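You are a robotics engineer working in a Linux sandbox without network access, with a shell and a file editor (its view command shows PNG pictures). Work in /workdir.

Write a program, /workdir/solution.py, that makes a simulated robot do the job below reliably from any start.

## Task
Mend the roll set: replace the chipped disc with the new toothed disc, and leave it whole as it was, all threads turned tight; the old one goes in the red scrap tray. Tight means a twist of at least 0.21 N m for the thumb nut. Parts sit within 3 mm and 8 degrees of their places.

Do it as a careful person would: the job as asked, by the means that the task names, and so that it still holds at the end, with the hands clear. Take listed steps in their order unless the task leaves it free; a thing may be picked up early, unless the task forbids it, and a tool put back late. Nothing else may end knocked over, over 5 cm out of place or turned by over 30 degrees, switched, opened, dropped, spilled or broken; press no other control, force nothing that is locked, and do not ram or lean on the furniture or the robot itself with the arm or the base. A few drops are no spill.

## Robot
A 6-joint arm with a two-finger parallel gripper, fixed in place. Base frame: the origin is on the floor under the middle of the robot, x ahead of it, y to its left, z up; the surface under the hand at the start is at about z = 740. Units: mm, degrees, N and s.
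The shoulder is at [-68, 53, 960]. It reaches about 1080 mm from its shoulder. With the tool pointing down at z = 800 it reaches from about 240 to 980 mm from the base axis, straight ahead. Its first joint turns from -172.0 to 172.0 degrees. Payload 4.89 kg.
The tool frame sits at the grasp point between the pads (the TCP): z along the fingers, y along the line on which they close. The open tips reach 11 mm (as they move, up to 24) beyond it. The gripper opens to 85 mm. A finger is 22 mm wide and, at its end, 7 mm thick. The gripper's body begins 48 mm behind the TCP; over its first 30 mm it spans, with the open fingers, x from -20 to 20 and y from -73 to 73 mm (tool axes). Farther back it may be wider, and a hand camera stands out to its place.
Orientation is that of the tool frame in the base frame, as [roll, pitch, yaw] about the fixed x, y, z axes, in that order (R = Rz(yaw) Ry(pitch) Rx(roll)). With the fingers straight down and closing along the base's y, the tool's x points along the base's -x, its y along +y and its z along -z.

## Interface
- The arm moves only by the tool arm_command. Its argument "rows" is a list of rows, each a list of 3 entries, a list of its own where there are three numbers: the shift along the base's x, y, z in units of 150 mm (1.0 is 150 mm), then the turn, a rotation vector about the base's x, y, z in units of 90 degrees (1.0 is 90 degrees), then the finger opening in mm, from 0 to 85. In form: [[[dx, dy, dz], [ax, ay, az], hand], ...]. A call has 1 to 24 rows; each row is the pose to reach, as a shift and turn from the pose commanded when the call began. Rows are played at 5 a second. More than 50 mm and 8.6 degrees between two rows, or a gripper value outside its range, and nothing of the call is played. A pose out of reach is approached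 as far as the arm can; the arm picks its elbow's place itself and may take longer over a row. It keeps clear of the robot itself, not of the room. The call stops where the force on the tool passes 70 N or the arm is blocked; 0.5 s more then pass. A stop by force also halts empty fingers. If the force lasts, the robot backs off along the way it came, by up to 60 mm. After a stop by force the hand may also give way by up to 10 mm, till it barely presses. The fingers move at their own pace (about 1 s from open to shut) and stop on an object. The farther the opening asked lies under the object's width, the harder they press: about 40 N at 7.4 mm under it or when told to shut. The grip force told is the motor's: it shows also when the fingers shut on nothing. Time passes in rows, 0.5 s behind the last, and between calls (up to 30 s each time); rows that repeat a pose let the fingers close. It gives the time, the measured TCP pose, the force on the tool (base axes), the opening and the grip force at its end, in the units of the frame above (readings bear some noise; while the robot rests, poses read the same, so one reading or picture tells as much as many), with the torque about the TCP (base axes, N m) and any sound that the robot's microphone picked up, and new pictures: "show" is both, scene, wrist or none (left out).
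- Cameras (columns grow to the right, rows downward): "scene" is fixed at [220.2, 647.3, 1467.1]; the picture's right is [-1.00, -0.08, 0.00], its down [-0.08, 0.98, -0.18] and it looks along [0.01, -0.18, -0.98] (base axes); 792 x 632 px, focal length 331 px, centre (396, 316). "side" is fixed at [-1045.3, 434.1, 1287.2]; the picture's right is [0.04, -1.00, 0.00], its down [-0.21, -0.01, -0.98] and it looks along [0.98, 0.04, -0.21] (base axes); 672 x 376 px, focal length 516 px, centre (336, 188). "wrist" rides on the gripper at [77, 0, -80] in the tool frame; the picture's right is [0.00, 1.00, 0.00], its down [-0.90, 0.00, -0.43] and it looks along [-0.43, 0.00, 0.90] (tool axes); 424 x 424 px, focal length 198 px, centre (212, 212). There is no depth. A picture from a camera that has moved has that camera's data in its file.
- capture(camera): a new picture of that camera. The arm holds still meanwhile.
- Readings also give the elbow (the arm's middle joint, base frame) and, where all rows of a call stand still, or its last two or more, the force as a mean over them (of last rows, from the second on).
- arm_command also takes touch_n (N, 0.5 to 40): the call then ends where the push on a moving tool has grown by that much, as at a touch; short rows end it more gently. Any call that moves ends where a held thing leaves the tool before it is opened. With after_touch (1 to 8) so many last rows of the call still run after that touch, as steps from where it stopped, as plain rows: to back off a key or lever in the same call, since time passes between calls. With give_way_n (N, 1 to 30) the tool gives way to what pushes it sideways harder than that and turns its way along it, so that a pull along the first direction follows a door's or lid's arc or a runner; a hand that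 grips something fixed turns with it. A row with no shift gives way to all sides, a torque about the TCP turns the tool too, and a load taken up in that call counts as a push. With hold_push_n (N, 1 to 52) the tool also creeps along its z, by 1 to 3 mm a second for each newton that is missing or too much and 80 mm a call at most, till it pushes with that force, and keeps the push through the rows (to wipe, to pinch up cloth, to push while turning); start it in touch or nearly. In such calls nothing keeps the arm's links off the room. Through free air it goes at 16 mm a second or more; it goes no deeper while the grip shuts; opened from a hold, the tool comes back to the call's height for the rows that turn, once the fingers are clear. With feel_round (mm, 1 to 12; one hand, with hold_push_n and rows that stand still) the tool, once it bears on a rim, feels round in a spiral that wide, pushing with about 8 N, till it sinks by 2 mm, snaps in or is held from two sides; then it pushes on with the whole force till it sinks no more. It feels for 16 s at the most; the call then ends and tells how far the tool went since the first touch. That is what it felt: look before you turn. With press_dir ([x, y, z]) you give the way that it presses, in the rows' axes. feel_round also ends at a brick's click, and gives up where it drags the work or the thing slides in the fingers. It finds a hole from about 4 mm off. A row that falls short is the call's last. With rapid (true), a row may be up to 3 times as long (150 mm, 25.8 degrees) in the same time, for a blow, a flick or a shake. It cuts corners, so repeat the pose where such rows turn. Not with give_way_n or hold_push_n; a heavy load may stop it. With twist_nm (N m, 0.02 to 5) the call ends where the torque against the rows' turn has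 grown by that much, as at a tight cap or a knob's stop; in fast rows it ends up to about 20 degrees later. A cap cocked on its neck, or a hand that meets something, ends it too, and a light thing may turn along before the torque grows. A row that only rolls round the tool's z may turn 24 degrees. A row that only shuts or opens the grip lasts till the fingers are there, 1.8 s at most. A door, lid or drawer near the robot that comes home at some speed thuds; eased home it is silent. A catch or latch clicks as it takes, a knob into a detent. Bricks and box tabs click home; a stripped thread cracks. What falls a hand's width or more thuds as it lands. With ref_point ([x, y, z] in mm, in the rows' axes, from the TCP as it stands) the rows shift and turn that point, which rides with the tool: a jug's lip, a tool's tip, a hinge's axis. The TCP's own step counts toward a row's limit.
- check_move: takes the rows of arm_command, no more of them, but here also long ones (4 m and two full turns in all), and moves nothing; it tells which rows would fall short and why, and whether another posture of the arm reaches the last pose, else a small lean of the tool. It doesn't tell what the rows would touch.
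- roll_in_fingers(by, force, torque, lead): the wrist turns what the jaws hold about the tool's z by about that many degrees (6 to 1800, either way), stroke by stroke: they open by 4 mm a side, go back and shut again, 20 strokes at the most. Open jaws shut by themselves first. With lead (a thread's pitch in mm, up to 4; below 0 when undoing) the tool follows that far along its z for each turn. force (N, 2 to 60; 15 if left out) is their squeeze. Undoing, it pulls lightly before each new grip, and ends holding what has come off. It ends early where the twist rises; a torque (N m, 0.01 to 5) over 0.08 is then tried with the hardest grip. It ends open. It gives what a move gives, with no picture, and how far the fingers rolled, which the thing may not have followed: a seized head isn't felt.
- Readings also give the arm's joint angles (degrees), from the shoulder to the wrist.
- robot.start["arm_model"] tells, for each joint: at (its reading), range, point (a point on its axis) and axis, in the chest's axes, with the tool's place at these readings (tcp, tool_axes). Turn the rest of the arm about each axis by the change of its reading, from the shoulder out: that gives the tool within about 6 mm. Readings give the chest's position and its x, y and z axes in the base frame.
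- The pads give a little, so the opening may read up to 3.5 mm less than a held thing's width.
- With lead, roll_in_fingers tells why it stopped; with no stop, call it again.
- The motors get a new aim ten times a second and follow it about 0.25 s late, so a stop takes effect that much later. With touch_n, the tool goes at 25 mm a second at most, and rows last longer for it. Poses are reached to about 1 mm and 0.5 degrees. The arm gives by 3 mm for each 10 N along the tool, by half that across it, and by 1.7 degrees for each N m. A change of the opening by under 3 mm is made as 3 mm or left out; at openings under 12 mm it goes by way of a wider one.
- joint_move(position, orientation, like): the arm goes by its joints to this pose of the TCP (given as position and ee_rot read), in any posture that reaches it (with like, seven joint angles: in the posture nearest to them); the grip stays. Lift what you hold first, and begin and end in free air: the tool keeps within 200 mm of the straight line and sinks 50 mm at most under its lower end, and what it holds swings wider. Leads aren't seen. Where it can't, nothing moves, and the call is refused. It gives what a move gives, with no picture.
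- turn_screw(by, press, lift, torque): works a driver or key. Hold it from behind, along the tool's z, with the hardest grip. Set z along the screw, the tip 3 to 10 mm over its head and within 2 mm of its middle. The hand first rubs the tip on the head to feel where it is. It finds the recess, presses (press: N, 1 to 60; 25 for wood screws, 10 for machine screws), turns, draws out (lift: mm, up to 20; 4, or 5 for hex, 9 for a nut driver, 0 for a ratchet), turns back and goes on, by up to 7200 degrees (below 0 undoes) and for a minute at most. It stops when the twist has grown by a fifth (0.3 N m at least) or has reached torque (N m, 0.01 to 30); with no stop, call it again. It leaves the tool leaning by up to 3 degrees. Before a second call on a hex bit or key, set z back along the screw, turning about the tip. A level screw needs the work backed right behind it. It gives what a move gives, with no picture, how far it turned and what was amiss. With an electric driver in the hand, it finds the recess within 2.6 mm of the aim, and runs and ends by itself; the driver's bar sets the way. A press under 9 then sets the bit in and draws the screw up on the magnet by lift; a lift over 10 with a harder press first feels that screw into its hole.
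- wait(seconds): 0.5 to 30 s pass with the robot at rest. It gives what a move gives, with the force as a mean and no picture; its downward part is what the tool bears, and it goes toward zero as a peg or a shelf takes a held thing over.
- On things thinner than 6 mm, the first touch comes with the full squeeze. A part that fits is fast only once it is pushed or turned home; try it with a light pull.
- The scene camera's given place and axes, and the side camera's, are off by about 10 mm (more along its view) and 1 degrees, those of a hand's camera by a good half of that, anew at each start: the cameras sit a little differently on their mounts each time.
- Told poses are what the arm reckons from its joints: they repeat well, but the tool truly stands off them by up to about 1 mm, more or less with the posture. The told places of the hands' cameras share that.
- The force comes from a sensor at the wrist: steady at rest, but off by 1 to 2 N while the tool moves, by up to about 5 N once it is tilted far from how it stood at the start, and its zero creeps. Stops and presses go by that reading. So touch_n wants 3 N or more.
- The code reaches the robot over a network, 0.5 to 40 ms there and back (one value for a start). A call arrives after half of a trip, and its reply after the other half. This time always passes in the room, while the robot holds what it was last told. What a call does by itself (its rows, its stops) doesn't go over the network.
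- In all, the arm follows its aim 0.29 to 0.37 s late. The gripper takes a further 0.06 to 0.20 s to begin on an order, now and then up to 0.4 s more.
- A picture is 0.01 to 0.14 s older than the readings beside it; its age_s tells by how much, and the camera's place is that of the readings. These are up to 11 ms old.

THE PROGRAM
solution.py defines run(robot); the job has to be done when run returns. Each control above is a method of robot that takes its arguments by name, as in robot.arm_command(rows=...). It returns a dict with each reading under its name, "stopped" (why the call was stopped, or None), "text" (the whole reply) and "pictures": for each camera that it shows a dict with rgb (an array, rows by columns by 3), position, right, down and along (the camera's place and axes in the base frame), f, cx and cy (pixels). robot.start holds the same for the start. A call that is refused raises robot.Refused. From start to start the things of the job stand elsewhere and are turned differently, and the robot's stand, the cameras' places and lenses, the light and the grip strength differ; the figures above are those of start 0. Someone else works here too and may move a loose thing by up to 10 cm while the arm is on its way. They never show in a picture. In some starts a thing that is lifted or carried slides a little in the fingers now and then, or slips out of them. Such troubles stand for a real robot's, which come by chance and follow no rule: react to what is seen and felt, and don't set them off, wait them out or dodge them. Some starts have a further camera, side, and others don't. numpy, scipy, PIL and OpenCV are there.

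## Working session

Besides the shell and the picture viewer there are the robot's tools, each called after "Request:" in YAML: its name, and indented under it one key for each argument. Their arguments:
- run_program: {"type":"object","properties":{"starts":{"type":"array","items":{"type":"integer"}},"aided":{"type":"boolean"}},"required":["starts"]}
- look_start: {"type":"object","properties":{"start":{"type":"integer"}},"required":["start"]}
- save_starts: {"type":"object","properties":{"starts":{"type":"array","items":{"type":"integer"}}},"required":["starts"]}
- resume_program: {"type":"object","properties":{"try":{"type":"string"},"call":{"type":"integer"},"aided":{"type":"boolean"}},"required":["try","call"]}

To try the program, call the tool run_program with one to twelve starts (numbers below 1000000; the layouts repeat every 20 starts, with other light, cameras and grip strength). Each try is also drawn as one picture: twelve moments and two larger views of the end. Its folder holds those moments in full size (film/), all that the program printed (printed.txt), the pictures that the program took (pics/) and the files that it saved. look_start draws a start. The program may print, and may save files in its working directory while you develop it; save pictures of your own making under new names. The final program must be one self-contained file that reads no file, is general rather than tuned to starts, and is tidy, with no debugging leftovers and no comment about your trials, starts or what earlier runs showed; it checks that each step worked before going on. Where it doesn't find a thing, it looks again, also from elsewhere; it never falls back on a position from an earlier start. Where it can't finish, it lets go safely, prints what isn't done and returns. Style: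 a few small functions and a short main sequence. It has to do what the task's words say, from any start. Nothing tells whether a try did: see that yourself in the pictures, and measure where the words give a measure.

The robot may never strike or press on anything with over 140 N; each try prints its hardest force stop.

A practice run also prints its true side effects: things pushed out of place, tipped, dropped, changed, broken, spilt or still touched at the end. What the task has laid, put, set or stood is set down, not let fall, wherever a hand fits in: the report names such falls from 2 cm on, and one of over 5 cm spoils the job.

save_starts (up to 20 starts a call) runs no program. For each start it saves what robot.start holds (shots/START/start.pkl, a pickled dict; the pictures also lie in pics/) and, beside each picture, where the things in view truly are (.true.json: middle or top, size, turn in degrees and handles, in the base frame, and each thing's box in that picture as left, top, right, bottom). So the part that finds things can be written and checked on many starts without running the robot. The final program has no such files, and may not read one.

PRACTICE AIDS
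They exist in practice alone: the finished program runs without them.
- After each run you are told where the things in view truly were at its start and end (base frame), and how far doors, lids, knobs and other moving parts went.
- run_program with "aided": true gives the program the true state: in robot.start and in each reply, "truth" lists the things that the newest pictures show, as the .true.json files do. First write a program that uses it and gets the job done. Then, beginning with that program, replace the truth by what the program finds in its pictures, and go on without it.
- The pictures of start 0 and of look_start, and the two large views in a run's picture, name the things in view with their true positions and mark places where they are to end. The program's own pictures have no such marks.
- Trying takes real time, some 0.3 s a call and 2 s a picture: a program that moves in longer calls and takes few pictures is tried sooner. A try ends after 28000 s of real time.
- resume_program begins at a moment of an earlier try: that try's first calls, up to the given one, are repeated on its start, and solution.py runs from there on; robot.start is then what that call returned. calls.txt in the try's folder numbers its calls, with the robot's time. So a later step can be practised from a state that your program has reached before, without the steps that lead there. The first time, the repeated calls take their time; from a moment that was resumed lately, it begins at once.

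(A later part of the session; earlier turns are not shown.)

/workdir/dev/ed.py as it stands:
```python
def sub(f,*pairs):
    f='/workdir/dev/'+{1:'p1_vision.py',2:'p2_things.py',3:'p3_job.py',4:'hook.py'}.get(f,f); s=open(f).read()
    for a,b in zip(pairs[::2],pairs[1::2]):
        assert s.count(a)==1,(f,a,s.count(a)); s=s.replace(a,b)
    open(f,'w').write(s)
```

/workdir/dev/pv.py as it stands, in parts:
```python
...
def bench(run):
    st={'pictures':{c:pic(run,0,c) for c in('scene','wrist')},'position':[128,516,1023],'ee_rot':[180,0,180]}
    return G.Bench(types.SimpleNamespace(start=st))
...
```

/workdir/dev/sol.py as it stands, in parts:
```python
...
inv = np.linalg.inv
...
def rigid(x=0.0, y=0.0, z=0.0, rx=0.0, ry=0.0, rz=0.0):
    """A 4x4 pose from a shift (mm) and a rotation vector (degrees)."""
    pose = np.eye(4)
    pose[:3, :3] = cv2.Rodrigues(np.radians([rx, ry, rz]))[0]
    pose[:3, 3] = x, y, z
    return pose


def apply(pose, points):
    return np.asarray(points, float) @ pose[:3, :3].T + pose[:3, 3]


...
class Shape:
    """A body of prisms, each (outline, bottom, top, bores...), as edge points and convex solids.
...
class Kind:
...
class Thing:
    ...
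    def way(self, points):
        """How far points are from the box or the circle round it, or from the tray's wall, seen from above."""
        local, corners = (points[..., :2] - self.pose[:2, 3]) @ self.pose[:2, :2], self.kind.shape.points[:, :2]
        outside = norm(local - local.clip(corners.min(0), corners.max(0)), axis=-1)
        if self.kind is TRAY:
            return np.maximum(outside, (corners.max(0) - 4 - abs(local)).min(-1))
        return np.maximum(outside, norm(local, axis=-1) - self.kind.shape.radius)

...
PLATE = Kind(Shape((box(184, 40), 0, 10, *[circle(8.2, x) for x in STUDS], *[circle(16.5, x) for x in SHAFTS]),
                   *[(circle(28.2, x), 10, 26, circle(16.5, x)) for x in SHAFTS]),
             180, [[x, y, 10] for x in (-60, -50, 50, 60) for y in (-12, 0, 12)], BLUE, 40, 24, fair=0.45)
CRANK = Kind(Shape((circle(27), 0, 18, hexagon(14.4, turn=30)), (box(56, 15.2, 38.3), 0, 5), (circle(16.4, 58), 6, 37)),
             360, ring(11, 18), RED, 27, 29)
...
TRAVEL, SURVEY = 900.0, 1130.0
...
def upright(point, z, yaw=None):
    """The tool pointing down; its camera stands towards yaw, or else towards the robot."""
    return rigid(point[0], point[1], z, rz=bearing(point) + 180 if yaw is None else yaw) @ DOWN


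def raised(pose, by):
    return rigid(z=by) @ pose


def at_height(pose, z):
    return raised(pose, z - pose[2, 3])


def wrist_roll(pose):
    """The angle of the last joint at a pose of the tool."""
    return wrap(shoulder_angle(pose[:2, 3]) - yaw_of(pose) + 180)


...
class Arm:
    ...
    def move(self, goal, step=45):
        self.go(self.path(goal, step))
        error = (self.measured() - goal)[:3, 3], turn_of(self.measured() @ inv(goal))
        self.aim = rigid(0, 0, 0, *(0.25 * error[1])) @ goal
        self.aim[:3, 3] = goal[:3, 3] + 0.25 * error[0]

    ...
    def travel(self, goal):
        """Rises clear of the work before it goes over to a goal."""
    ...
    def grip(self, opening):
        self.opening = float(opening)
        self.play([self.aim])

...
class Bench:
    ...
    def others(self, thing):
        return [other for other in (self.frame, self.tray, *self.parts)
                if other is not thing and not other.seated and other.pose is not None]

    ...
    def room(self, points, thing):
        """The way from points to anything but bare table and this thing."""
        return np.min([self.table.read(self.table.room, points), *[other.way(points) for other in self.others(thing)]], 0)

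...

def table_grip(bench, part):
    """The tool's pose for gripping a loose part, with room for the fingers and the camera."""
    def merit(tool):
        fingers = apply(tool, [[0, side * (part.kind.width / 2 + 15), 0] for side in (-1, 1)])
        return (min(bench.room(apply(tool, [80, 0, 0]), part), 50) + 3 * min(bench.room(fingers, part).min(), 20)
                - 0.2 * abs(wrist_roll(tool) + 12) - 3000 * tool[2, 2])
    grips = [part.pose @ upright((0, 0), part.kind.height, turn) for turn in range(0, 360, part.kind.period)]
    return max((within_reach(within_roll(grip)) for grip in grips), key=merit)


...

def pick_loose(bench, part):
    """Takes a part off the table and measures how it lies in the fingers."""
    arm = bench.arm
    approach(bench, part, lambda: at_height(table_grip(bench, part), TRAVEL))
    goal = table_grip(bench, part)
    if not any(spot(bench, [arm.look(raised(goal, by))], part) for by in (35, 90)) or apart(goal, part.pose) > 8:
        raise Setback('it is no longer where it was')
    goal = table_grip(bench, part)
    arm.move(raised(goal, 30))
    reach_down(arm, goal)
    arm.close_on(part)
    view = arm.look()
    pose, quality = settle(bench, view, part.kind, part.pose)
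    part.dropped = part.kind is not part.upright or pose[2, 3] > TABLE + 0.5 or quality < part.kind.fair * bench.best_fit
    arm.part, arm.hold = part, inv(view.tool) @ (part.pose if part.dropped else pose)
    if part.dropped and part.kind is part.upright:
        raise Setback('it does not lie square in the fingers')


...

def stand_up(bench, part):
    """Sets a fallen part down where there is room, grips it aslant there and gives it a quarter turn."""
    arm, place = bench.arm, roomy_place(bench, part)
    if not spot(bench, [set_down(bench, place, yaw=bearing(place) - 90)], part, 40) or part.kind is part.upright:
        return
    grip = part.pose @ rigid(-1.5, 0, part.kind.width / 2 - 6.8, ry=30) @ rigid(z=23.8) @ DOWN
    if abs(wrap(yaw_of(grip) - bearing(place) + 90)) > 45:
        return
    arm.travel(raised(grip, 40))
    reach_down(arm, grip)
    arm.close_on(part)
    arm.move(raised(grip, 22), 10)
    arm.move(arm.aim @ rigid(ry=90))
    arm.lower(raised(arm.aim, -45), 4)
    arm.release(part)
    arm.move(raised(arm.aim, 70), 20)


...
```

View /workdir/v/a.jpg

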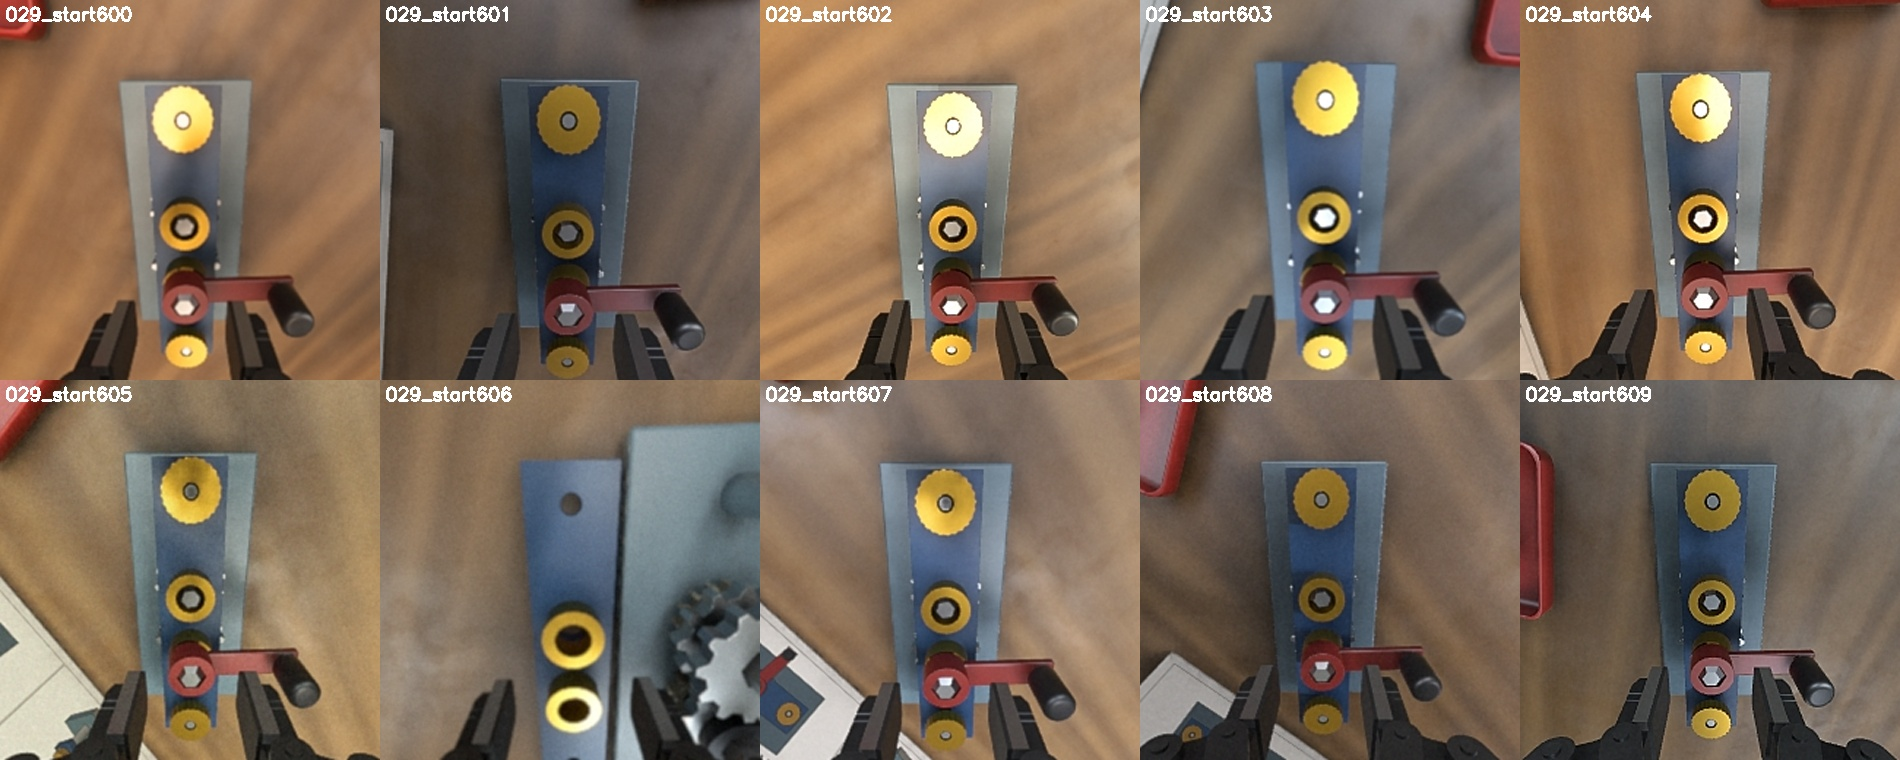

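```bash
cd /workdir; ls runs | tail -12; d=$(ls -d runs/029*606*); ls $d; ls $d/film; cat $d/printed.txt; cat dev/p2_things.py
```

```text
028_start509
028_start511
029_start600
029_start601
029_start602
029_start603
029_start604
029_start605
029_start606
029_start607
029_start608
029_start609
calls.txt
film
film.png
pics
printed.txt
solution.py
00_0s.png
01_28s.png
02_74s.png
03_127s.png
04_161s.png
05_202s.png
06_257s.png
07_322s.png
08_402s.png
09_499s.png
10_615s.png
11_728s.png
bearing plate: it slipped from the fingers; trying again
bearing plate: the fingers met something on their way down; trying again
bearing plate: the fingers met something on their way down; trying again
bearing plate: the fingers met something on their way down; trying again
bearing plate: the fingers met something on their way down; trying again
bearing plate: the fingers met something on their way down; trying again
bearing plate: the fingers met something on their way down; trying again
bearing plate: the fingers met something on their way down; trying again
bearing plate: the fingers met something on their way down; trying again
bearing plate: the fingers met something on their way down; trying again
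Stopped: the bearing plate could not be moved. Not done: install the bearing plate, install the right thumb nut, install the left thumb nut, install the hand crank


def chroma(rgb):
    """Redness and yellowness as one complex number that doesn't depend on brightness."""
    logs = np.log(rgb + 4)
    return logs[..., 0] - logs[..., 1] + 1j * (logs[..., 1] - logs[..., 2])


# ---------------------------------------------------------------- the things

@dataclass(eq=False)
class Kind:
    shape: Shape
    period: float        # it looks the same after this turn
    face: list           # points on its upper face
    colour: tuple        # that face's chroma, and how far it may be off
    width: float = 0     # between the fingers, which close along its y
    height: float = 0    # of the TCP over its bottom when it is gripped
    twins: tuple = (0,)  # turns after which it looks nearly the same, or the same but for its bore
    fair: float = 0.55   # the least fit that counts, as a share of the best that the camera gives
    fallen: tuple = ()   # the kinds that it becomes when it falls over


@dataclass(eq=False)
class Thing:
    name: str
    kind: Kind
    seat: np.ndarray = None  # its place in the frame
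    entry: float = 0         # the height in the frame at which it clears its shafts or studs
    seated: bool = True
    pose: np.ndarray = None
    dropped: bool = False    # it may have fallen over

    def __post_init__(self):
        self.upright = self.kind

    def way(self, points):
        """How far points are from the box or the circle round it, or from the tray's wall, seen from above."""
        local, corners = (points[..., :2] - self.pose[:2, 3]) @ self.pose[:2, :2], self.kind.shape.points[:, :2]
        outside = norm(local - local.clip(corners.min(0), corners.max(0)), axis=-1)
        if self.kind is TRAY:
            return np.maximum(outside, (corners.max(0) - 4 - abs(local)).min(-1))
        return np.maximum(outside, norm(local, axis=-1) - self.kind.shape.radius)

    def hides(self, points, view):
        """Whether most of some points lie behind it in a view."""
        eye = apply(inv(self.pose), view.camera[:3, 3])
        return hidden(apply(inv(self.pose), points), eye, self.kind.shape.solids, 0).mean() > 0.6


def lying(kind, rest, period=360):
    """A kind in a pose from which a turn about y, with its -x going down, leads towards upright."""
    core = apply(rest, np.multiply(kind.face, [1, 1, 0.5]))
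    return Kind(Shape(*kind.shape.prisms, rest=rest), period, core, kind.colour, kind.width, 25.5, fair=0.68)


def on_edge(kind, spin=90, back=12.5):
    return rigid(-back, 0, kind.width / 2, ry=90) @ rigid(rz=spin)


def ring(radius, z):
    return [[x, y, z] for x, y in circle(2 * radius)]


TEETH = np.vstack([polar(np.array([20.1, 24.1, 24.1, 20.1]), tooth + np.array([-9, -4, 4, 9]))
                   for tooth in range(0, 360, 30)])
BORE = hexagon(14.4)
STUDS, SHAFTS = (-76, 76), (-20, 20)
STEEL, BLUE, BRASS = (0, 0.25), (-0.2 - 0.15j, 0.55), (0.1 + 0.8j, 0.58)
RED, RUST = (0.7 + 0.05j, 0.45), (0.6 + 0.55j, 0.5)

DISC = Kind(Shape((TEETH, 0, 10, BORE)), 60, ring(14, 10), STEEL, 48, 23, (0, 30))
CHIPPED = Kind(DISC.shape, 60, DISC.face, RUST, 48, 23, (0, 30))
COLLAR = Kind(Shape((circle(28), 0, 10, BORE)), 60, ring(11, 10), STEEL, 28, 25.3, range(0, 60, 2))
NUT = Kind(Shape((circle(19.5), 0, 4, circle(8)), (circle(30), 4, 14, circle(8))), 30, ring(9, 14), BRASS, 29.5, 25.5)
PLATE = Kind(Shape((box(184, 40), 0, 10, *[circle(8.2, x) for x in STUDS], *[circle(16.5, x) for x in SHAFTS]),
                   *[(circle(28.2, x), 10, 26, circle(16.5, x)) for x in SHAFTS]),
             180, [[x, y, 10] for x in (-60, -50, 50, 60) for y in (-12, 0, 12)], BLUE, 40, 24, fair=0.45)
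CRANK = Kind(Shape((circle(27), 0, 18, hexagon(14.4, turn=30)), (box(56, 15.2, 38.3), 0, 5), (circle(16.4, 58), 6, 37)),
             360, ring(11, 18), RED, 27, 29)
DISC.fallen, CHIPPED.fallen, COLLAR.fallen = ([lying(kind, on_edge(kind))] for kind in (DISC, CHIPPED, COLLAR))
NUT.fallen = [lying(NUT, on_edge(NUT)), lying(NUT, rigid(z=14, ry=180), 30)]
CRANK.fallen = [lying(CRANK, on_edge(CRANK, spin, 17.5)) for spin in (-84.8, 84.8)]
TRAY = Kind(Shape((box(130, 100, corner=12), 2, 24, box(122, 92, corner=9))), 180, ring(38, 4), RED, fair=0.45)
BARE_FRAME = [(box(198.6, 89), 0, 14.8), (hexagon(10, -20), 16, 104), (hexagon(10, 20, 10), 16, 82),
              *[(circle(16, x), 16, 57) for x in STUDS], *[(circle(6.3, x), 57, 80) for x in STUDS],
              *DISC.shape.placed(rigid(-20, 0, 26)), *COLLAR.shape.placed(rigid(-20, 0, 36)),
              *COLLAR.shape.placed(rigid(20, 0, 26, rz=10))]
FRAME_FACE = [[x, y, 16] for x in range(-90, 91, 15) for y in (-35, 35)]


def frame_kind(parts):
    """The frame with those parts that sit on it."""
    prisms = [prism for part in parts if part.seated for prism in part.kind.shape.placed(part.seat)]
    return Kind(Shape(*BARE_FRAME, *prisms), 360, FRAME_FACE, BLUE, twins=(0, 180), fair=0.6)


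def looks_like(view, kind, pose, leeway=1):
    """Whether enough of a thing's upper face is in view, and has its colour or glints."""
    face = apply(pose, kind.face)
    seen = view.sees(face)
    if seen.mean() < 0.25:
        return False
    rgb = np.median(view.colours(view.project(face[seen])[None])[0], 0)
    tint = chroma(rgb) / max(1, abs(chroma(rgb)))
    return rgb.min() > 200 or abs(tint - kind.colour[0]) < leeway * kind.colour[1]


class Table:
    """A map of the table top: its outline, and where the hand camera has shown it bare."""
    CELL = 5
    AXIS = np.arange(-1300, 1300, CELL)
    GRID = np.dstack(np.meshgrid(AXIS, AXIS))
    NEAR = abs(norm(GRID - ARM_AXIS, axis=2) - 650) < 250

    def __init__(self, scene):
        self.wood, _ = self.classify(scene, 2000)
        self.bare = np.zeros_like(self.wood)
        self.measure()

    def classify(self, view, distance):
        """The cells that show the warm colour which prevails within the arm's reach, and those free of edges."""
        image = cv2.blur(view.flat(self.GRID, TABLE), (2, 2))
        tints = chroma(image)
        seen = norm(self.GRID - view.camera[:2, 3], axis=2) < distance
        seen[seen] = view.sees_flat(self.GRID[seen][None], TABLE)[0]
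        near = tints[seen & self.NEAR]
        warm = near[abs(np.angle(near, deg=True) - 55) < 30]
        warm = warm[abs(warm) >= np.median(abs(warm))]
        ratio = tints / complex(np.median(warm.real), np.median(warm.imag))
        steps = ndimage.morphological_gradient(np.dstack([ratio.real, ratio.imag, np.log(image.mean(2) + 4)]), (3, 3, 1))
        masks = (ratio.real > 0.6) & (abs(np.angle(ratio)) < 0.4), steps.max(2) < 0.25
        return [ndimage.binary_opening(seen & mask, iterations=2) for mask in masks]

    def measure(self):
        """The outline is the hull of the wide patches of wood and glare that lie together, with only things between."""
        def inside(cells):
            return ndimage.distance_transform_edt(cells) * self.CELL
        wide = inside(self.wood | self.bare) > 50
        groups, _ = ndimage.label(inside(~wide) < 250)
        top = wide & (groups == np.bincount(groups[wide & self.NEAR]).argmax())
        hull = cv2.convexHull(np.argwhere(top)[:, ::-1].astype(np.int32))
        core = cv2.fillConvexPoly(np.zeros(top.shape, np.uint8), hull, 1) > 0
        self.room, self.depth = inside(self.bare), 45 + inside(core) - inside(~core)

    def add(self, view):
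        """Bare is the wood, and the glare into which it fades without an edge."""
        wood, smooth = self.classify(view, 800)
        self.bare |= ndimage.binary_closing(wood | ndimage.binary_propagation(wood & smooth, mask=smooth), iterations=3)
        self.measure()

    def omit(self, thing):
        """Counts the place of a thing as bare, since the thing is kept track of by itself."""
        self.bare |= ndimage.binary_fill_holes(thing.way(self.GRID) < 20)
        self.measure()

    def read(self, layer, points):
        """A layer's values at points: room is the way to anything that isn't bare, depth that to the table's edge."""
        cells = ((np.asarray(points)[..., :2] - self.AXIS[0]) / self.CELL).round().astype(int).clip(0, len(self.AXIS) - 1)
        return layer[cells[..., 1], cells[..., 0]]

    def margin(self, points):
        """How far the hand and the wrist's housing stay inside the table's edge with the tool over points."""
        heading = shoulder_angle(points)
        housing = points - polar(100, heading) + polar(225, heading - 90)
        return np.minimum(self.read(self.depth, points) - 115, self.read(self.depth, housing) - 45)


# ---------------------------------------------------------------- the arm

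TRAVEL, SURVEY = 900.0, 1130.0
SURVEY_RADII = (640, 760, 520)
ROLL_LIMIT = 160
DOWN = rigid(rx=180)
HAND_CORNERS = [[x, side * y, z] for x, y, z in ((0, 35, 22), (0, 55, -15), (0, 73, -48), (50, 30, -48), (95, 25, -55))
                for side in (-1, 1)]
HAND_CAMERA = rigid(77, 0, -80) @ rigid(ry=-25.48) @ rigid(rz=90)


class Setback(Exception):
    """A step went wrong in a way that a new try may mend."""


class Stuck(Exception):
    """The job can't be finished."""


def bearing(points):
    return np.degrees(np.arctan2(points[..., 1] - ARM_AXIS[1], points[..., 0] - ARM_AXIS[0]))


def shoulder_angle(points):
    return bearing(points) - np.degrees(np.arcsin(133 / norm(points - ARM_AXIS, axis=-1).clip(200)))


def upright(point, z, yaw=None):
    """The tool pointing down; its camera stands towards yaw, or else towards the robot."""
    return rigid(point[0], point[1], z, rz=bearing(point) + 180 if yaw is None else yaw) @ DOWN


def raised(pose, by):
    return rigid(z=by) @ pose


def at_height(pose, z):
    return raised(pose, z - pose[2, 3])


def wrist_roll(pose):
    """The angle of the last joint at a pose of the tool."""
    return wrap(shoulder_angle(pose[:2, 3]) - yaw_of(pose) + 180)


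def in_reach(pose):
    """Whether upper arm and forearm span the way from the shoulder to the wrist."""
    wrist = apply(pose, [0, 0, -242])
    return np.hypot((norm(wrist[:2] - ARM_AXIS) ** 2 - 133 ** 2) ** 0.5 - 100, wrist[2] - 960) < 803


class Arm:
    def __init__(self, robot):
        self.robot, self.reading = robot, robot.start
        self.aim, self.opening = self.measured(), 85.0
        self.mount = HAND_CAMERA
        self.part = self.hold = None  # what is held, and its pose in the tool frame
        self.balance = white_balance(robot.start['pictures']['wrist']['rgb'])

    def measured(self):
        pose = rigid(*self.reading['position'])
        pose[:3, :3] = Rotation.from_euler('xyz', self.reading['ee_rot'], degrees=True).as_matrix()
        return pose

    def row(self, pose):
        return [((pose - self.aim)[:3, 3] / 150).tolist(), (turn_of(pose @ inv(self.aim)) / 90).tolist(), self.opening]

    def play(self, poses, **options):
        """Goes through poses in one call. Returns why the call stopped, if it did."""
        self.reading = self.robot.arm_command(rows=[self.row(pose) for pose in poses], **options)
        stopped = self.reading['stopped']
        self.aim = self.measured() if stopped or 'hold_push_n' in options else poses[-1]
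        if self.part and abs(self.reading['width'] - self.part.kind.width) > 5:
            part, self.part = self.part, None
            part.pose, part.dropped = rigid(*self.aim[:2, 3], TABLE, rz=yaw_of(self.aim @ self.hold)), True
            raise Setback('it slipped from the fingers')
        return stopped

    def path(self, goal, step):
        """A straight way to a goal that keeps the last joint within its range."""
        start = self.aim
        spin = wrap(yaw_of(goal) - yaw_of(start))
        spin += 360 * round((self.reading['joint angles'][-1] - spin - wrist_roll(goal)) / 360)
        shift, tilt = (goal - start)[:3, 3], turn_of(inv(start) @ rigid(rz=-spin) @ goal)
        count = int(max(norm(shift) / step, (abs(spin) + norm(tilt)) / 8)) + 1
        poses = []
        for share in np.arange(1, count + 1) / count:
            pose = rigid(rz=share * spin) @ start @ rigid(0, 0, 0, *(share * tilt))
            pose[:3, 3] = start[:3, 3] + share * shift
            poses.append(pose)
        return poses

    def follow(self, poses, **options):
        for first in range(0, len(poses), 20):
            stopped = self.play(poses[first:first + 20], **options)
            if stopped:
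                return stopped

    def go(self, poses):
        stopped = self.follow(poses)
        if stopped:
            raise (Stuck if 'blocked' in stopped else Setback)(f'the arm met something on its way ({stopped})')

    def move(self, goal, step=45):
        self.go(self.path(goal, step))
        error = (self.measured() - goal)[:3, 3], turn_of(self.measured() @ inv(goal))
        self.aim = rigid(0, 0, 0, *(0.25 * error[1])) @ goal
        self.aim[:3, 3] = goal[:3, 3] + 0.25 * error[0]

    def lower(self, goal, force=5, step=2.5):
        """Goes down to a goal or to a touch. Returns the height that was left."""
        if self.follow(self.path(goal, step), touch_n=force):
            self.aim = at_height(goal, self.aim[2, 3])
        return self.reading['position'][2] - goal[2, 3]

    def travel(self, goal):
        """Rises clear of the work before it goes over to a goal."""
        height = max(TRAVEL, min(goal[2, 3], self.aim[2, 3]))
        if self.aim[2, 3] < height - 5:
            self.move(at_height(self.aim, height), 20)
        self.move(at_height(goal, max(height, goal[2, 3])))
        if goal[2, 3] < height - 1:
            self.move(goal)

    def grip(self, opening):
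        self.opening = float(opening)
        self.play([self.aim])

    def close_on(self, part):
        self.grip(part.kind.width - 10)
        if abs(self.reading['width'] - part.kind.width) > 3.5:
            raise Setback('the fingers did not close on it')

    def release(self, part):
        self.part = None
        self.grip(part.kind.width + 11)

    def spin(self, degrees, rise=0.0, **options):
        """Rolls the tool about its axis, anticlockwise as seen from above. Returns why it stopped, if it did."""
        shares = np.linspace(0, 1, int(abs(degrees) / 23) + 2)[1:]
        axis, start = -self.aim[:3, 2], self.aim
        rows = [[(axis * share * rise / 150).tolist(), (axis * share * degrees / 90).tolist(), self.opening] for share in shares]
        before = self.reading['joint angles'][-1]
        self.reading = self.robot.arm_command(rows=rows, **options)
        share = (before - self.reading['joint angles'][-1]) / degrees if self.reading['stopped'] else 1
        self.aim = start @ rigid(z=-share * rise, rz=-share * degrees)
        return self.reading['stopped']

    def look(self, place=None):
        """A view from the hand camera, after travelling to a place if one is given."""
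        if place is not None:
            self.travel(place)
        view = View(self.robot.capture(camera='wrist')['pictures']['wrist'], self.balance)
        view.tool = view.camera @ inv(HAND_CAMERA)
        view.tool[:3, 3] = self.reading['position']
        view.camera = view.tool @ self.mount
        view.screens.append((view.tool, hand_solids(self.reading['width'])))
        if self.part:
            view.screens.append((view.tool @ self.hold, self.part.kind.shape.solids))
        return view
```

```bash
cd /workdir; d=runs/029_start606; grep -n "" $d/calls.txt | wc -l; awk 'NR>=1' $d/calls.txt | cut -c1-170 | grep -n -i -E "leav|left the|slip|thud" | head; sed -n '1,3p' $d/calls.txt | cut -c1-200; grep -n "def hand_solids" -A22 dev/p1_vision.py; grep -n "class Shape" -A60 dev/p1_vision.py; cat dev/hook.py; cat dev/build.py
```

```text
404
1 4.0 s arm_command
2 4.0 s capture
3 8.3 s arm_command
159:def hand_solids(opening):
160-    """The gripper's body, pads and links in the tool frame."""
161-    gap = opening / 2
162-    tip = np.interp(opening, [28, 40, 48, 60, 85], [23.8, 22.5, 21.4, 18.9, 10.8])
163-    solids = [[column(box(76, 80), -75, -52)]]
164-    for side in (-1, 1):
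165-        link = (gap, tip - 38), (gap + 30, tip - 38), (12, -60), (73, -60)
166-        solids += [[column(box(22, 8) + [0, side * (gap + 4)], tip - 40, tip)],
167-                   [solid([[x, side * y, z] for x in (-19, 19) for y, z in link])]]
168-    return solids
169-
170-
171-def white_balance(rgb):
172-    """Gains that take out part of the hand camera's colour cast, judged by the black fingers low in its picture."""
173-    low = rgb[-120:].reshape(-1, 3)
174-    fingers = low[low.sum(1) <= np.percentile(low.sum(1), 35)].mean(0) + 4
175-    return (fingers.mean() / fingers) ** 0.5
176-
177-
178-class View:
179-    """A picture, the camera's pose and the solids that stand in its way."""
180-
181-    def __init__(self, picture, balance=1):
104:class Shape:
105-    """A body of prisms, each (outline, bottom, top, bores...), as edge points and convex solids.
106-
107-    The prisms stand upright, unless rest gives the pose in which the body lies.
108-    """
109-
110-    def __init__(self, *prisms, rest=np.eye(4)):
111-        self.prisms, self.solids, rows = prisms, [], []
112-        for outline, low, high, *bores in prisms:
113-            hulls = [column(outline, low, high)] + [column(bore, low - 1, high + 1) for bore in bores]
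114-            self.solids.append([hull @ inv(rest) for hull in hulls])
115-            rows += [row for line in (outline, *bores) for z in (low, high) for row in rim(line, z)]
116-            if abs(rest[2, 2]) < 0.5:
117-                rows += flanks(outline, low, high)
118-        self.points, self.directions, self.normals = np.moveaxis(np.array(rows) @ rest[:3, :3].T, 1, 0)
119-        self.points += rest[:3, 3]
120-        self.radius = norm(self.points[:, :2], axis=1).max()
121-        above = np.array([0, 0, 1e5])
122-        self.top = self.shown(above, self.normals.any(1) | ~hidden(self.points + [0, 0, 1], above, self.solids, -0.3))
123-
124-    def shown(self, eye, among):
125-        """Which of some points show as edges to an eye."""
126-        sight = (eye - self.points) / norm(eye - self.points, axis=1, keepdims=True)
127-        shown = among & (abs((sight * self.normals).sum(1)) < 0.09) & (abs((sight * self.directions).sum(1)) < 0.85)
128-        shown[shown] = ~hidden(self.points[shown], eye, self.solids, 0.2)
129-        return shown
130-
131-    def placed(self, pose):
132-        """The prisms, shifted and turned about the vertical."""
133-        def shifted(outline):
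134-            return outline @ pose[:2, :2].T + pose[:2, 3]
135-        return [(shifted(outline), low + pose[2, 3], high + pose[2, 3], *map(shifted, bores))
136-                for outline, low, high, *bores in self.prisms]
137-
138-
139-def hidden(points, eye, solids, slack):
140-    """Which points the solids (each a hull and its bores, all thinner by slack) hide from the eye."""
141-    def span(planes, shrink):
142-        near = points @ planes[:, :3].T + planes[:, 3] + shrink
143-        far = planes[:, :3] @ eye + planes[:, 3] + shrink
144-        cut = near / np.where(near == far, 1e-9, near - far)
145-        return np.where(near >= far, cut, 0).max(1).clip(0), np.where(near < far, cut, 1).min(1).clip(None, 1)
146-    result = np.zeros(len(points), bool)
147-    for hull, *bores in solids:
148-        enter, leave = span(hull, slack)
149-        blocked = enter < leave
150-        for bore in bores:
151-            first, last = span(bore, -slack)
152-            blocked &= (first > enter) | (last < leave)
153-        result |= blocked
154-    return result
155-
156-
157-# ---------------------------------------------------------------- vision
158-
159-def hand_solids(opening):
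160-    """The gripper's body, pads and links in the tool frame."""
161-    gap = opening / 2
162-    tip = np.interp(opening, [28, 40, 48, 60, 85], [23.8, 22.5, 21.4, 18.9, 10.8])
163-    solids = [[column(box(76, 80), -75, -52)]]
164-    for side in (-1, 1):


# ======================= development hook (not part of the final program)
import pickle as _pk, functools as _ft, traceback as _tb, time as _time
np.set_printoptions(suppress=True, linewidth=220, precision=2)
_LOG = open('log.txt', 'w'); _REC = []; _S = dict(depth=0, t=0, pic=0, call=0)
def _v(T): return None if T is None else np.round([*T[:3, 3], *turn_of(T)], 2)
def _p(T): return None if T is None else np.round([*T[:3, 3], yaw_of(T)], 2)
def _log(*a): print(f"{_S['t']:6.1f} #{_S['call']:<3d}" + ' ' * _S['depth'], *a, file=_LOG); _LOG.flush()
_DROP = 0.0
_RNG = None
class _Robot:
    def __init__(s, robot): s._r = robot; s.start = robot.start; s.Refused = robot.Refused
    def __getattr__(s, name):
        def call(**kw):
            arm = _S.get('arm'); drop = None
            if _DROP and name == 'arm_command' and arm and arm.part and len(kw['rows']) > 1 and not {'hold_push_n', 'twist_nm'} & set(kw) and _S.get('n', 0) < 12:
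                hit = np.flatnonzero(_RNG.random(len(kw['rows'])) < _DROP * (0.25 if 'touch_n' in kw else 1))
                if len(hit) and _S.setdefault('per', {}).get(arm.part.name, 0) < 3:
                    drop = k = int(hit[0]); _S['n'] = _S.get('n', 0) + 1; _S['per'][arm.part.name] = _S['per'].get(arm.part.name, 0) + 1
                    kw['rows'] = [row if i < k else [row[0], row[1], arm.opening + 22] for i, row in enumerate(kw['rows'][:k + 4])]
            r = getattr(s._r, name)(**kw)
            if drop is not None: r = dict(r, stopped='the held thing left the tool'); _log('DROP', arm.part.name, r['position'])
            _S['call'] += 1; _S['t'] = r.get('t', _S['t'])
            c = dict(r); c['pictures'] = {k: {**p, 'rgb': cv2.imencode('.png', p['rgb'])[1]} for k, p in (r.get('pictures') or {}).items()}
            _REC.append((name, kw, c))
            if name == 'capture': _log('PIC', len(_REC) - 1)
            elif name == 'check_move':
                if not _S.get('cm') or 'short' in r['text']: _S['cm'] = 1; _log('check', {k: v for k, v in r.items() if k != 'truth'})
            else:
                o = {k: v for k, v in kw.items() if k != 'rows'}; snd = [l for l in r['text'].split('\n') if 'sound' in l.lower() or 'heard' in l.lower()]
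                _log('.', len(kw.get('rows', [])), o or '', r['position'], r['ee_rot'], 'F', r['wrist_force'], 'T', r['ft_torque'][2], 'w', r['width'], r['grasp_force'], 'j7', r['joint angles'][-1], (r['stopped'] or '')[:90], *snd)
            return r
        return call
def _wrap(name, show=None):
    f = globals()[name]
    @_ft.wraps(f)
    def g(*a, **k):
        th = [x.name for x in a if isinstance(x, Thing)]
        if not show: _log('>', name, *th)
        _S['depth'] += 1
        try: r = f(*a, **k)
        except Setback as e: _log('!! SETBACK', name, e); raise
        finally: _S['depth'] -= 1
        if show: _log('=', name, *th, show(r, *a))
        return r
    globals()[name] = g
_fit = fit
def fit(*a, **k):
    r = _fit(*a, **k); _S['fit'] = (a[1], r); return r
def _lastfit(): g, (p, q) = _S['fit']; return f'moved {_v(inv(g) @ p)} q {q:.2f}'
_ch = check_hold
def check_hold(*a):
    try: return _ch(*a)
    finally: _log('= hold', _lastfit())
for _n in 'survey search transfer pick_seated park scrap install unscrew screw_down stand_up recover inspect withdraw'.split(): _wrap(_n)
_wrap('sightings', lambda r, b, v, t, k, g: f'{len(g)} guesses ' + (f'K{t.upright.fallen.index(k)} ' if k in t.upright.fallen else '') + ' '.join(f'{q:.2f} {_p(p)}' for p, q, _ in sorted(r, key=lambda s: -s[1])[:2]) + ('' if r or not g else ' last ' + _lastfit()))
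_wrap('calibrate', lambda r, b: f'mount {_v(inv(HAND_CAMERA) @ b.arm.mount)} frame {_v(b.frame.pose)} best {b.best_fit:.2f}')
_wrap('pick_loose', lambda r, b, p: f'hold {_v(DOWN @ b.arm.hold)} ' + _lastfit())
def _os(r, b, v, p):
    s = b.frame.pose @ p.seat; t, q = _fit(p.kind.shape, s, [v], (2, 5), (2, 1.5, 1.5)); return f'{r} rel {q / b.best_fit:.2f} dz {t[2, 3] - s[2, 3]:.1f} colour {looks_like(v, p.kind, t)}'
_wrap('on_seat', _os)
_wrap('pick_loose')
_wrap('insert', lambda r, arm, goal: f'off {_v(inv(goal) @ arm.measured())}')
_wrap('tighten', lambda r, arm, zero, aim: f'{r} twist {arm.reading["ft_torque"][2] - zero:.2f}')
_look = Arm.look
def _lk(self, place=None):
    _S['arm'] = self
    v = _look(self, place); _REC[-1][2]['mine'] = dict(tool=v.tool, mount=self.mount, width=self.reading['width'], part=self.part and self.part.name, hold=self.hold, balance=self.balance); return v
Arm.look = _lk
_run = run
def run(robot):
    global _RNG
    t0 = _time.process_time(); _RNG = np.random.default_rng(int(robot.start['pictures']['wrist']['rgb'].sum()) + 1)
    try: _run(_Robot(robot))
    except Exception: print(_tb.format_exc()[-600:])
    _pk.dump(dict(start=robot.start, calls=_REC), open('rec.pkl', 'wb'))
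    print('end t', _S['t'], 'cpu', round(_time.process_time() - t0))
_TOPPLE = ()
_park = park
def park(bench, part):
    arm = bench.arm
    if any(n in part.name for n in _TOPPLE) and part.name not in _S.setdefault('toppled', []):
        _S['toppled'].append(part.name); p = parking_place(bench, part)
        g = upright(p, TABLE + 75, bearing(p) + 180 + _RNG.uniform(-25, 25))
        carry(bench, g); arm.move(g @ rigid(ry=-45) @ rigid(rz=_RNG.uniform(-30, 30) + (80 if part.kind is CRANK else 0)))
        arm.move(rigid(*arm.aim[:3, 3]) @ rigid(0, 0, 0, *(20 * polar(1, bearing(p) - 90)), 0) @ rigid(*-arm.aim[:3, 3]) @ arm.aim)
        _log('TOPPLE', part.name, arm.reading['position'], arm.reading['ee_rot'])
        try: arm.grip(part.kind.width + 22)
        finally:
            held, arm.part = arm.part, None
            arm.move(raised(arm.aim, 60)); arm.move(raised(g, 60))
    return _park(bench, part)
park.__name__ = 'park'
import sys
d='/workdir/dev/'
s=''.join(open(d+f).read() for f in ('p1_vision.py','p2_things.py','p3_job.py'))
open(d+'sol.py','w').write(s)
if 'final' not in sys.argv: s+=open(d+'hook.py').read().replace('_DROP = 0.0','_DROP = '+(sys.argv[1] if sys.argv[1:] else '0.0')).replace('_TOPPLE = ()','_TOPPLE = '+repr(sys.argv[2:]))
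open('/workdir/solution.py','w').write(s); print(len(s.splitlines()),'lines')
```

```bash
cd /workdir; d=runs/029_start606; sed -n '330,404p' $d/calls.txt | tr '\n' ';' | cut -c1-2400; echo; cat dev/pv.py; grep -h "" runs/0{24,26,29}*/printed.txt | grep -v "tight at" | sort | uniq -c | sort -rn
```

```text
330 625.3 s arm_command;331 626.6 s arm_command;332 626.6 s capture;333 627.5 s arm_command;334 627.6 s capture;335 632.5 s arm_command;336 633.8 s arm_command;337 633.8 s capture;338 634.8 s arm_command;339 636.0 s arm_command;340 636.0 s capture;341 637.0 s arm_command;342 638.9 s arm_command;343 639.8 s arm_command;344 641.8 s arm_command;345 646.5 s arm_command;346 647.7 s arm_command;347 647.8 s capture;348 648.7 s arm_command;349 648.7 s capture;350 653.7 s arm_command;351 655.0 s arm_command;352 655.0 s capture;353 655.9 s arm_command;354 657.2 s arm_command;355 657.2 s capture;356 658.2 s arm_command;357 660.1 s arm_command;358 660.9 s arm_command;359 663.0 s arm_command;360 667.6 s arm_command;361 668.9 s arm_command;362 668.9 s capture;363 669.8 s arm_command;364 669.9 s capture;365 674.8 s arm_command;366 676.1 s arm_command;367 676.1 s capture;368 677.1 s arm_command;369 678.3 s arm_command;370 678.3 s capture;371 679.3 s arm_command;372 681.2 s arm_command;373 682.0 s arm_command;374 684.1 s arm_command;375 688.8 s arm_command;376 690.0 s arm_command;377 690.0 s capture;378 691.0 s arm_command;379 691.0 s capture;380 696.0 s arm_command;381 697.2 s arm_command;382 697.2 s capture;383 698.2 s arm_command;384 699.5 s arm_command;385 699.5 s capture;386 700.5 s arm_command;387 702.4 s arm_command;388 703.2 s arm_command;389 705.3 s arm_command;390 709.9 s arm_command;391 711.2 s arm_command;392 711.2 s capture;393 712.2 s arm_command;394 712.2 s capture;395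 717.1 s arm_command;396 718.4 s arm_command;397 718.4 s capture;398 719.4 s arm_command;399 720.6 s arm_command;400 720.6 s capture;401 721.6 s arm_command;402 723.5 s arm_command;403 724.8 s arm_command;404 727.8 s arm_command;

from util import *
import sol as G, json, glob, types, os
def pic(run,n,cam='wrist'):
    f=f'/workdir/runs/{run}/pics/{n:03d}_{cam}'; p=json.load(open(f+'.json')); p['rgb']=cv2.imread(f+'.png')[:,:,::-1].copy(); return p
def nums(run): return sorted(int(os.path.basename(f)[:3]) for f in glob.glob(f'/workdir/runs/{run}/pics/*_wrist.png'))
def bench(run):
    st={'pictures':{c:pic(run,0,c) for c in('scene','wrist')},'position':[128,516,1023],'ee_rot':[180,0,180]}
    return G.Bench(types.SimpleNamespace(start=st))
def view(b,run,n,width=85):
    v=G.View(pic(run,n),b.arm.balance); v.tool=v.camera@G.inv(G.HAND_CAMERA); v.camera=v.tool@b.arm.mount; v.screens=[(v.tool,G.hand_solids(width))]; return v
     10 hand crank: it is no longer where it was; trying again
      9 bearing plate: the fingers met something on their way down; trying again
      6 spacing collar: it slipped from the fingers; trying again
      6 bearing plate: it slipped from the fingers; trying again
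      4 upper disc: it has slid in the fingers; trying again
      3 the roll frame is not seen from close by; looking again
      3 spacing collar: it has slid in the fingers; trying again
      3 right thumb nut: it slipped from the fingers; trying again
      3 new disc: it had to be taken with a leaning hand; trying again
      2 spacing collar: it is no longer where it was; trying again
      2 new disc: it slipped from the fingers; trying again
      2 left thumb nut: it slipped from the fingers; trying again
      2 chipped disc: it slipped from the fingers; trying again
      1 upper disc: it slipped from the fingers; trying again
      1 upper disc: it is no longer where it was; trying again
      1 right thumb nut: it sticks on the frame; trying again
      1 right thumb nut: it is no longer where it was; trying again
      1 new disc: it has slid in the fingers; trying again
      1 bearing plate: it has slid in the fingers; trying again
      1 bearing plate: it does not go onto its seat; trying again
      1 Stopped: the things on the table could not be measured. Not done: park the hand crank, park the left thumb nut, park the right thumb nut, park the bearing plate, park the upper disc, park the spacing collar, scrap the chipped disc, install the new disc, install the spacing collar, install the upper disc, install the bearing plate, install the right thumb nut, install the left thumb nut, install the hand crank
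      1 Stopped: the hand crank could not be moved. Not done: install the hand crank
      1 Stopped: the bearing plate could not be moved. Not done: install the bearing plate, install the right thumb nut, install the left thumb nut, install the hand crank
```

View /workdir/runs/029_start606/film.png

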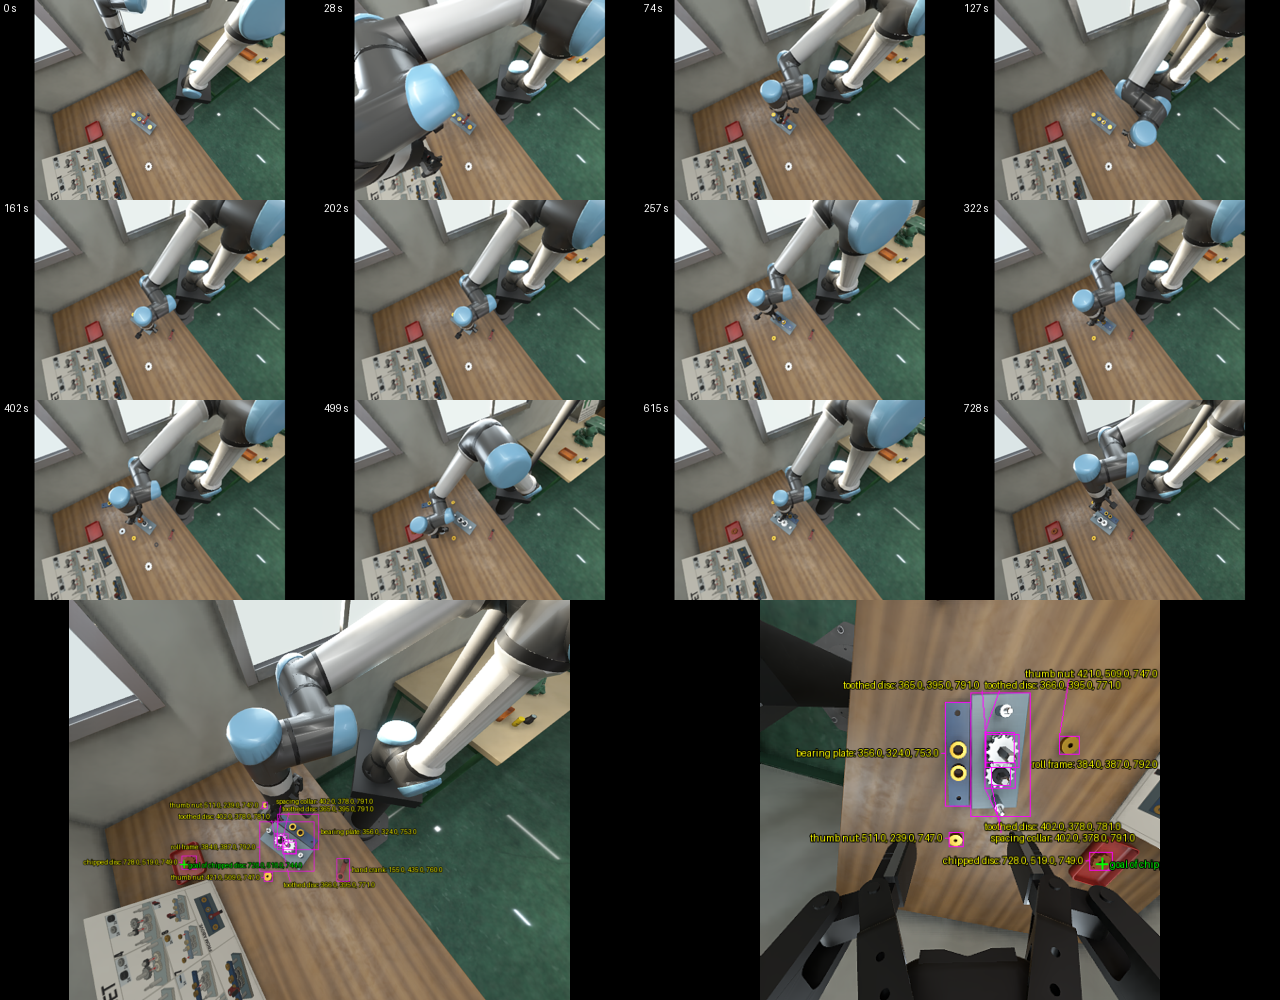

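```bash
cd /workdir/dev; cat ed.py; cat > e60.py <<'EOF'
from ed import sub
sub(2, '''    fallen: tuple = ()   # the kinds that it becomes when it falls over
''', '''    fallen: tuple = ()   # the kinds that it becomes when it falls over
    aloft: 'Kind' = None  # the kind that it is when it is gripped by what stands high on it
''')
sub(2, '''def on_edge(kind''', '''def held_high(kind, rest, period, width, height):
    """A kind as seen from another grip; rest is its pose under that grip."""
    return Kind(Shape(*kind.shape.prisms, rest=rest), period, apply(rest, kind.face), kind.colour, width, height)


def on_edge(kind''')
sub(2, '''TRAY = Kind(''', '''PLATE.aloft, CRANK.aloft = held_high(PLATE, rigid(rz=90), 180, 68, 29.5), held_high(CRANK, rigid(-58), 30, 16.4, 42)
TRAY = Kind(''')
sub(1, '''        self.prisms, self.solids, rows = prisms, [], []''', '''        self.prisms, self.rest, self.solids, rows = prisms, rest, [], []''')
sub(3, '''def table_grip(bench, part):
    """The tool's pose for gripping a loose part, with room for the fingers and the camera."""
    def merit(tool):
        fingers = apply(tool, [[0, side * (part.kind.width / 2 + 15), 0] for side in (-1, 1)])
        return (min(bench.room(apply(tool, [80, 0, 0]), part), 50) + 3 * min(bench.room(fingers, part).min(), 20)
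                - 0.2 * abs(wrist_roll(tool) + 12) - 3000 * tool[2, 2])
''', '''def finger_places(tool, part):
    return apply(tool, [[0, side * (part.kind.width / 2 + 15), 0] for side in (-1, 1)])


def table_grip(bench, part):
    """The tool's pose for gripping a loose part, with room for the fingers and the camera."""
    def merit(tool):
        camera, fingers = apply(tool, [80, 0, 0]), finger_places(tool, part)
        return (min(bench.room(camera, part), 50) + 4 * min(bench.frame.way(camera), 10)
                + 3 * min(bench.room(fingers, part).min(), 20) - 0.2 * abs(wrist_roll(tool) + 12) - 3000 * tool[2, 2])
''')
sub(3, '''def pick_loose(bench, part):''', '''def choose_grip(bench, part):
    """Changes to the grip on a part's bosses or handle where a thing beside it leaves a finger no room."""
    fingers, aloft = finger_places(table_grip(bench, part), part), part.kind.aloft
    if aloft and any(other.way(fingers).min() < 2 for other in bench.others(part)):
        part.kind, part.pose, bench.arm.opening = aloft, part.pose @ inv(aloft.shape.rest), aloft.width + 12
        bench.arm.travel(at_height(table_grip(bench, part), TRAVEL))
    return table_grip(bench, part)


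def pick_loose(bench, part):''')
sub(3, '''    goal = table_grip(bench, part)
    arm.move(raised(goal, 30))''', '''    goal = choose_grip(bench, part)
    arm.move(raised(goal, 30))''')
sub(3, '''            stand_up(bench, part)
        except''', '''            (stand_up if part.kind in part.upright.fallen else park)(bench, part)
        except''')
EOF
python3 e60.py; python3 build.py; cd ..
```

```text
def sub(f,*pairs):
    f='/workdir/dev/'+{1:'p1_vision.py',2:'p2_things.py',3:'p3_job.py',4:'hook.py'}.get(f,f); s=open(f).read()
    for a,b in zip(pairs[::2],pairs[1::2]):
        assert s.count(a)==1,(f,a,s.count(a)); s=s.replace(a,b)
    open(f,'w').write(s)
1326 lines
```

Request:
run_program:
  starts: [606]

```text
start 606: the program ran to its end; ended at 1076 s after 618 calls; force stops 0; side effects: none; picture: runs/030_start606/film.png
truly, at the start (base frame, mm): roll frame middle [384.0, 387.0, 792.0], turned -25.0 degrees; drive gear middle [366.0, 395.0, 761.0], turned -25.0 degrees; drive gear middle [402.0, 378.0, 761.0], turned -15.0 degrees; toothed disc middle [366.0, 395.0, 771.0], turned -25.0 degrees; toothed disc middle [275.0, 656.0, 745.0], turned 87.0 degrees; toothed disc middle [366.0, 395.0, 791.0], turned -25.0 degrees; bearing plate middle [384.0, 387.0, 810.0], turned -25.0 degrees; hand crank middle [354.0, 370.0, 842.0], turned -25.0 degrees; thumb nut middle [315.0, 419.0, 814.0], turned -25.0 degrees; thumb nut middle [453.0, 355.0, 814.0], turned -25.0 degrees; chipped disc middle [402.0, 378.0, 781.0], turned -15.0 degrees; red scrap tray top [728.0, 518.0, 744.0], turned -48.0 degrees
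truly, at the end (base frame, mm): roll frame middle [384.0, 386.0, 792.0], turned -25.0 degrees; toothed disc middle [366.0, 395.0, 771.0], turned -25.0 degrees; toothed disc middle [402.0, 378.0, 781.0], turned 165.0 degrees; bearing plate middle [384.0, 386.0, 810.0], turned -25.0 degrees; hand crank middle [354.0, 370.0, 842.0], turned -25.0 degrees; thumb nut middle [315.0, 418.0, 814.0], turned 56.0 degrees; thumb nut middle [453.0, 355.0, 814.0], turned 88.0 degrees; chipped disc middle [729.0, 519.0, 749.0], turned -147.0 degrees; red scrap tray top [728.0, 518.0, 744.0], turned -48.0 degrees; leaflet middle [537.0, 769.0, 873.0], turned -43.0 degrees; scrap tray middle [728.0, 518.0, 752.0], turned -48.0 degrees
chipped disc: it slipped from the fingers; trying again
right thumb nut: it slipped from the fingers; trying again
right thumb nut: it slipped from the fingers; trying again
right thumb nut: the fingers did not close on it; trying again
right thumb nut: the fingers did not close on it; trying again
right thumb nut: the fingers did not close on it; trying again
right thumb nut: tight at 0.38 N m
left thumb nut: tight at 0.38 N m
end t 1075.6 cpu 102
```

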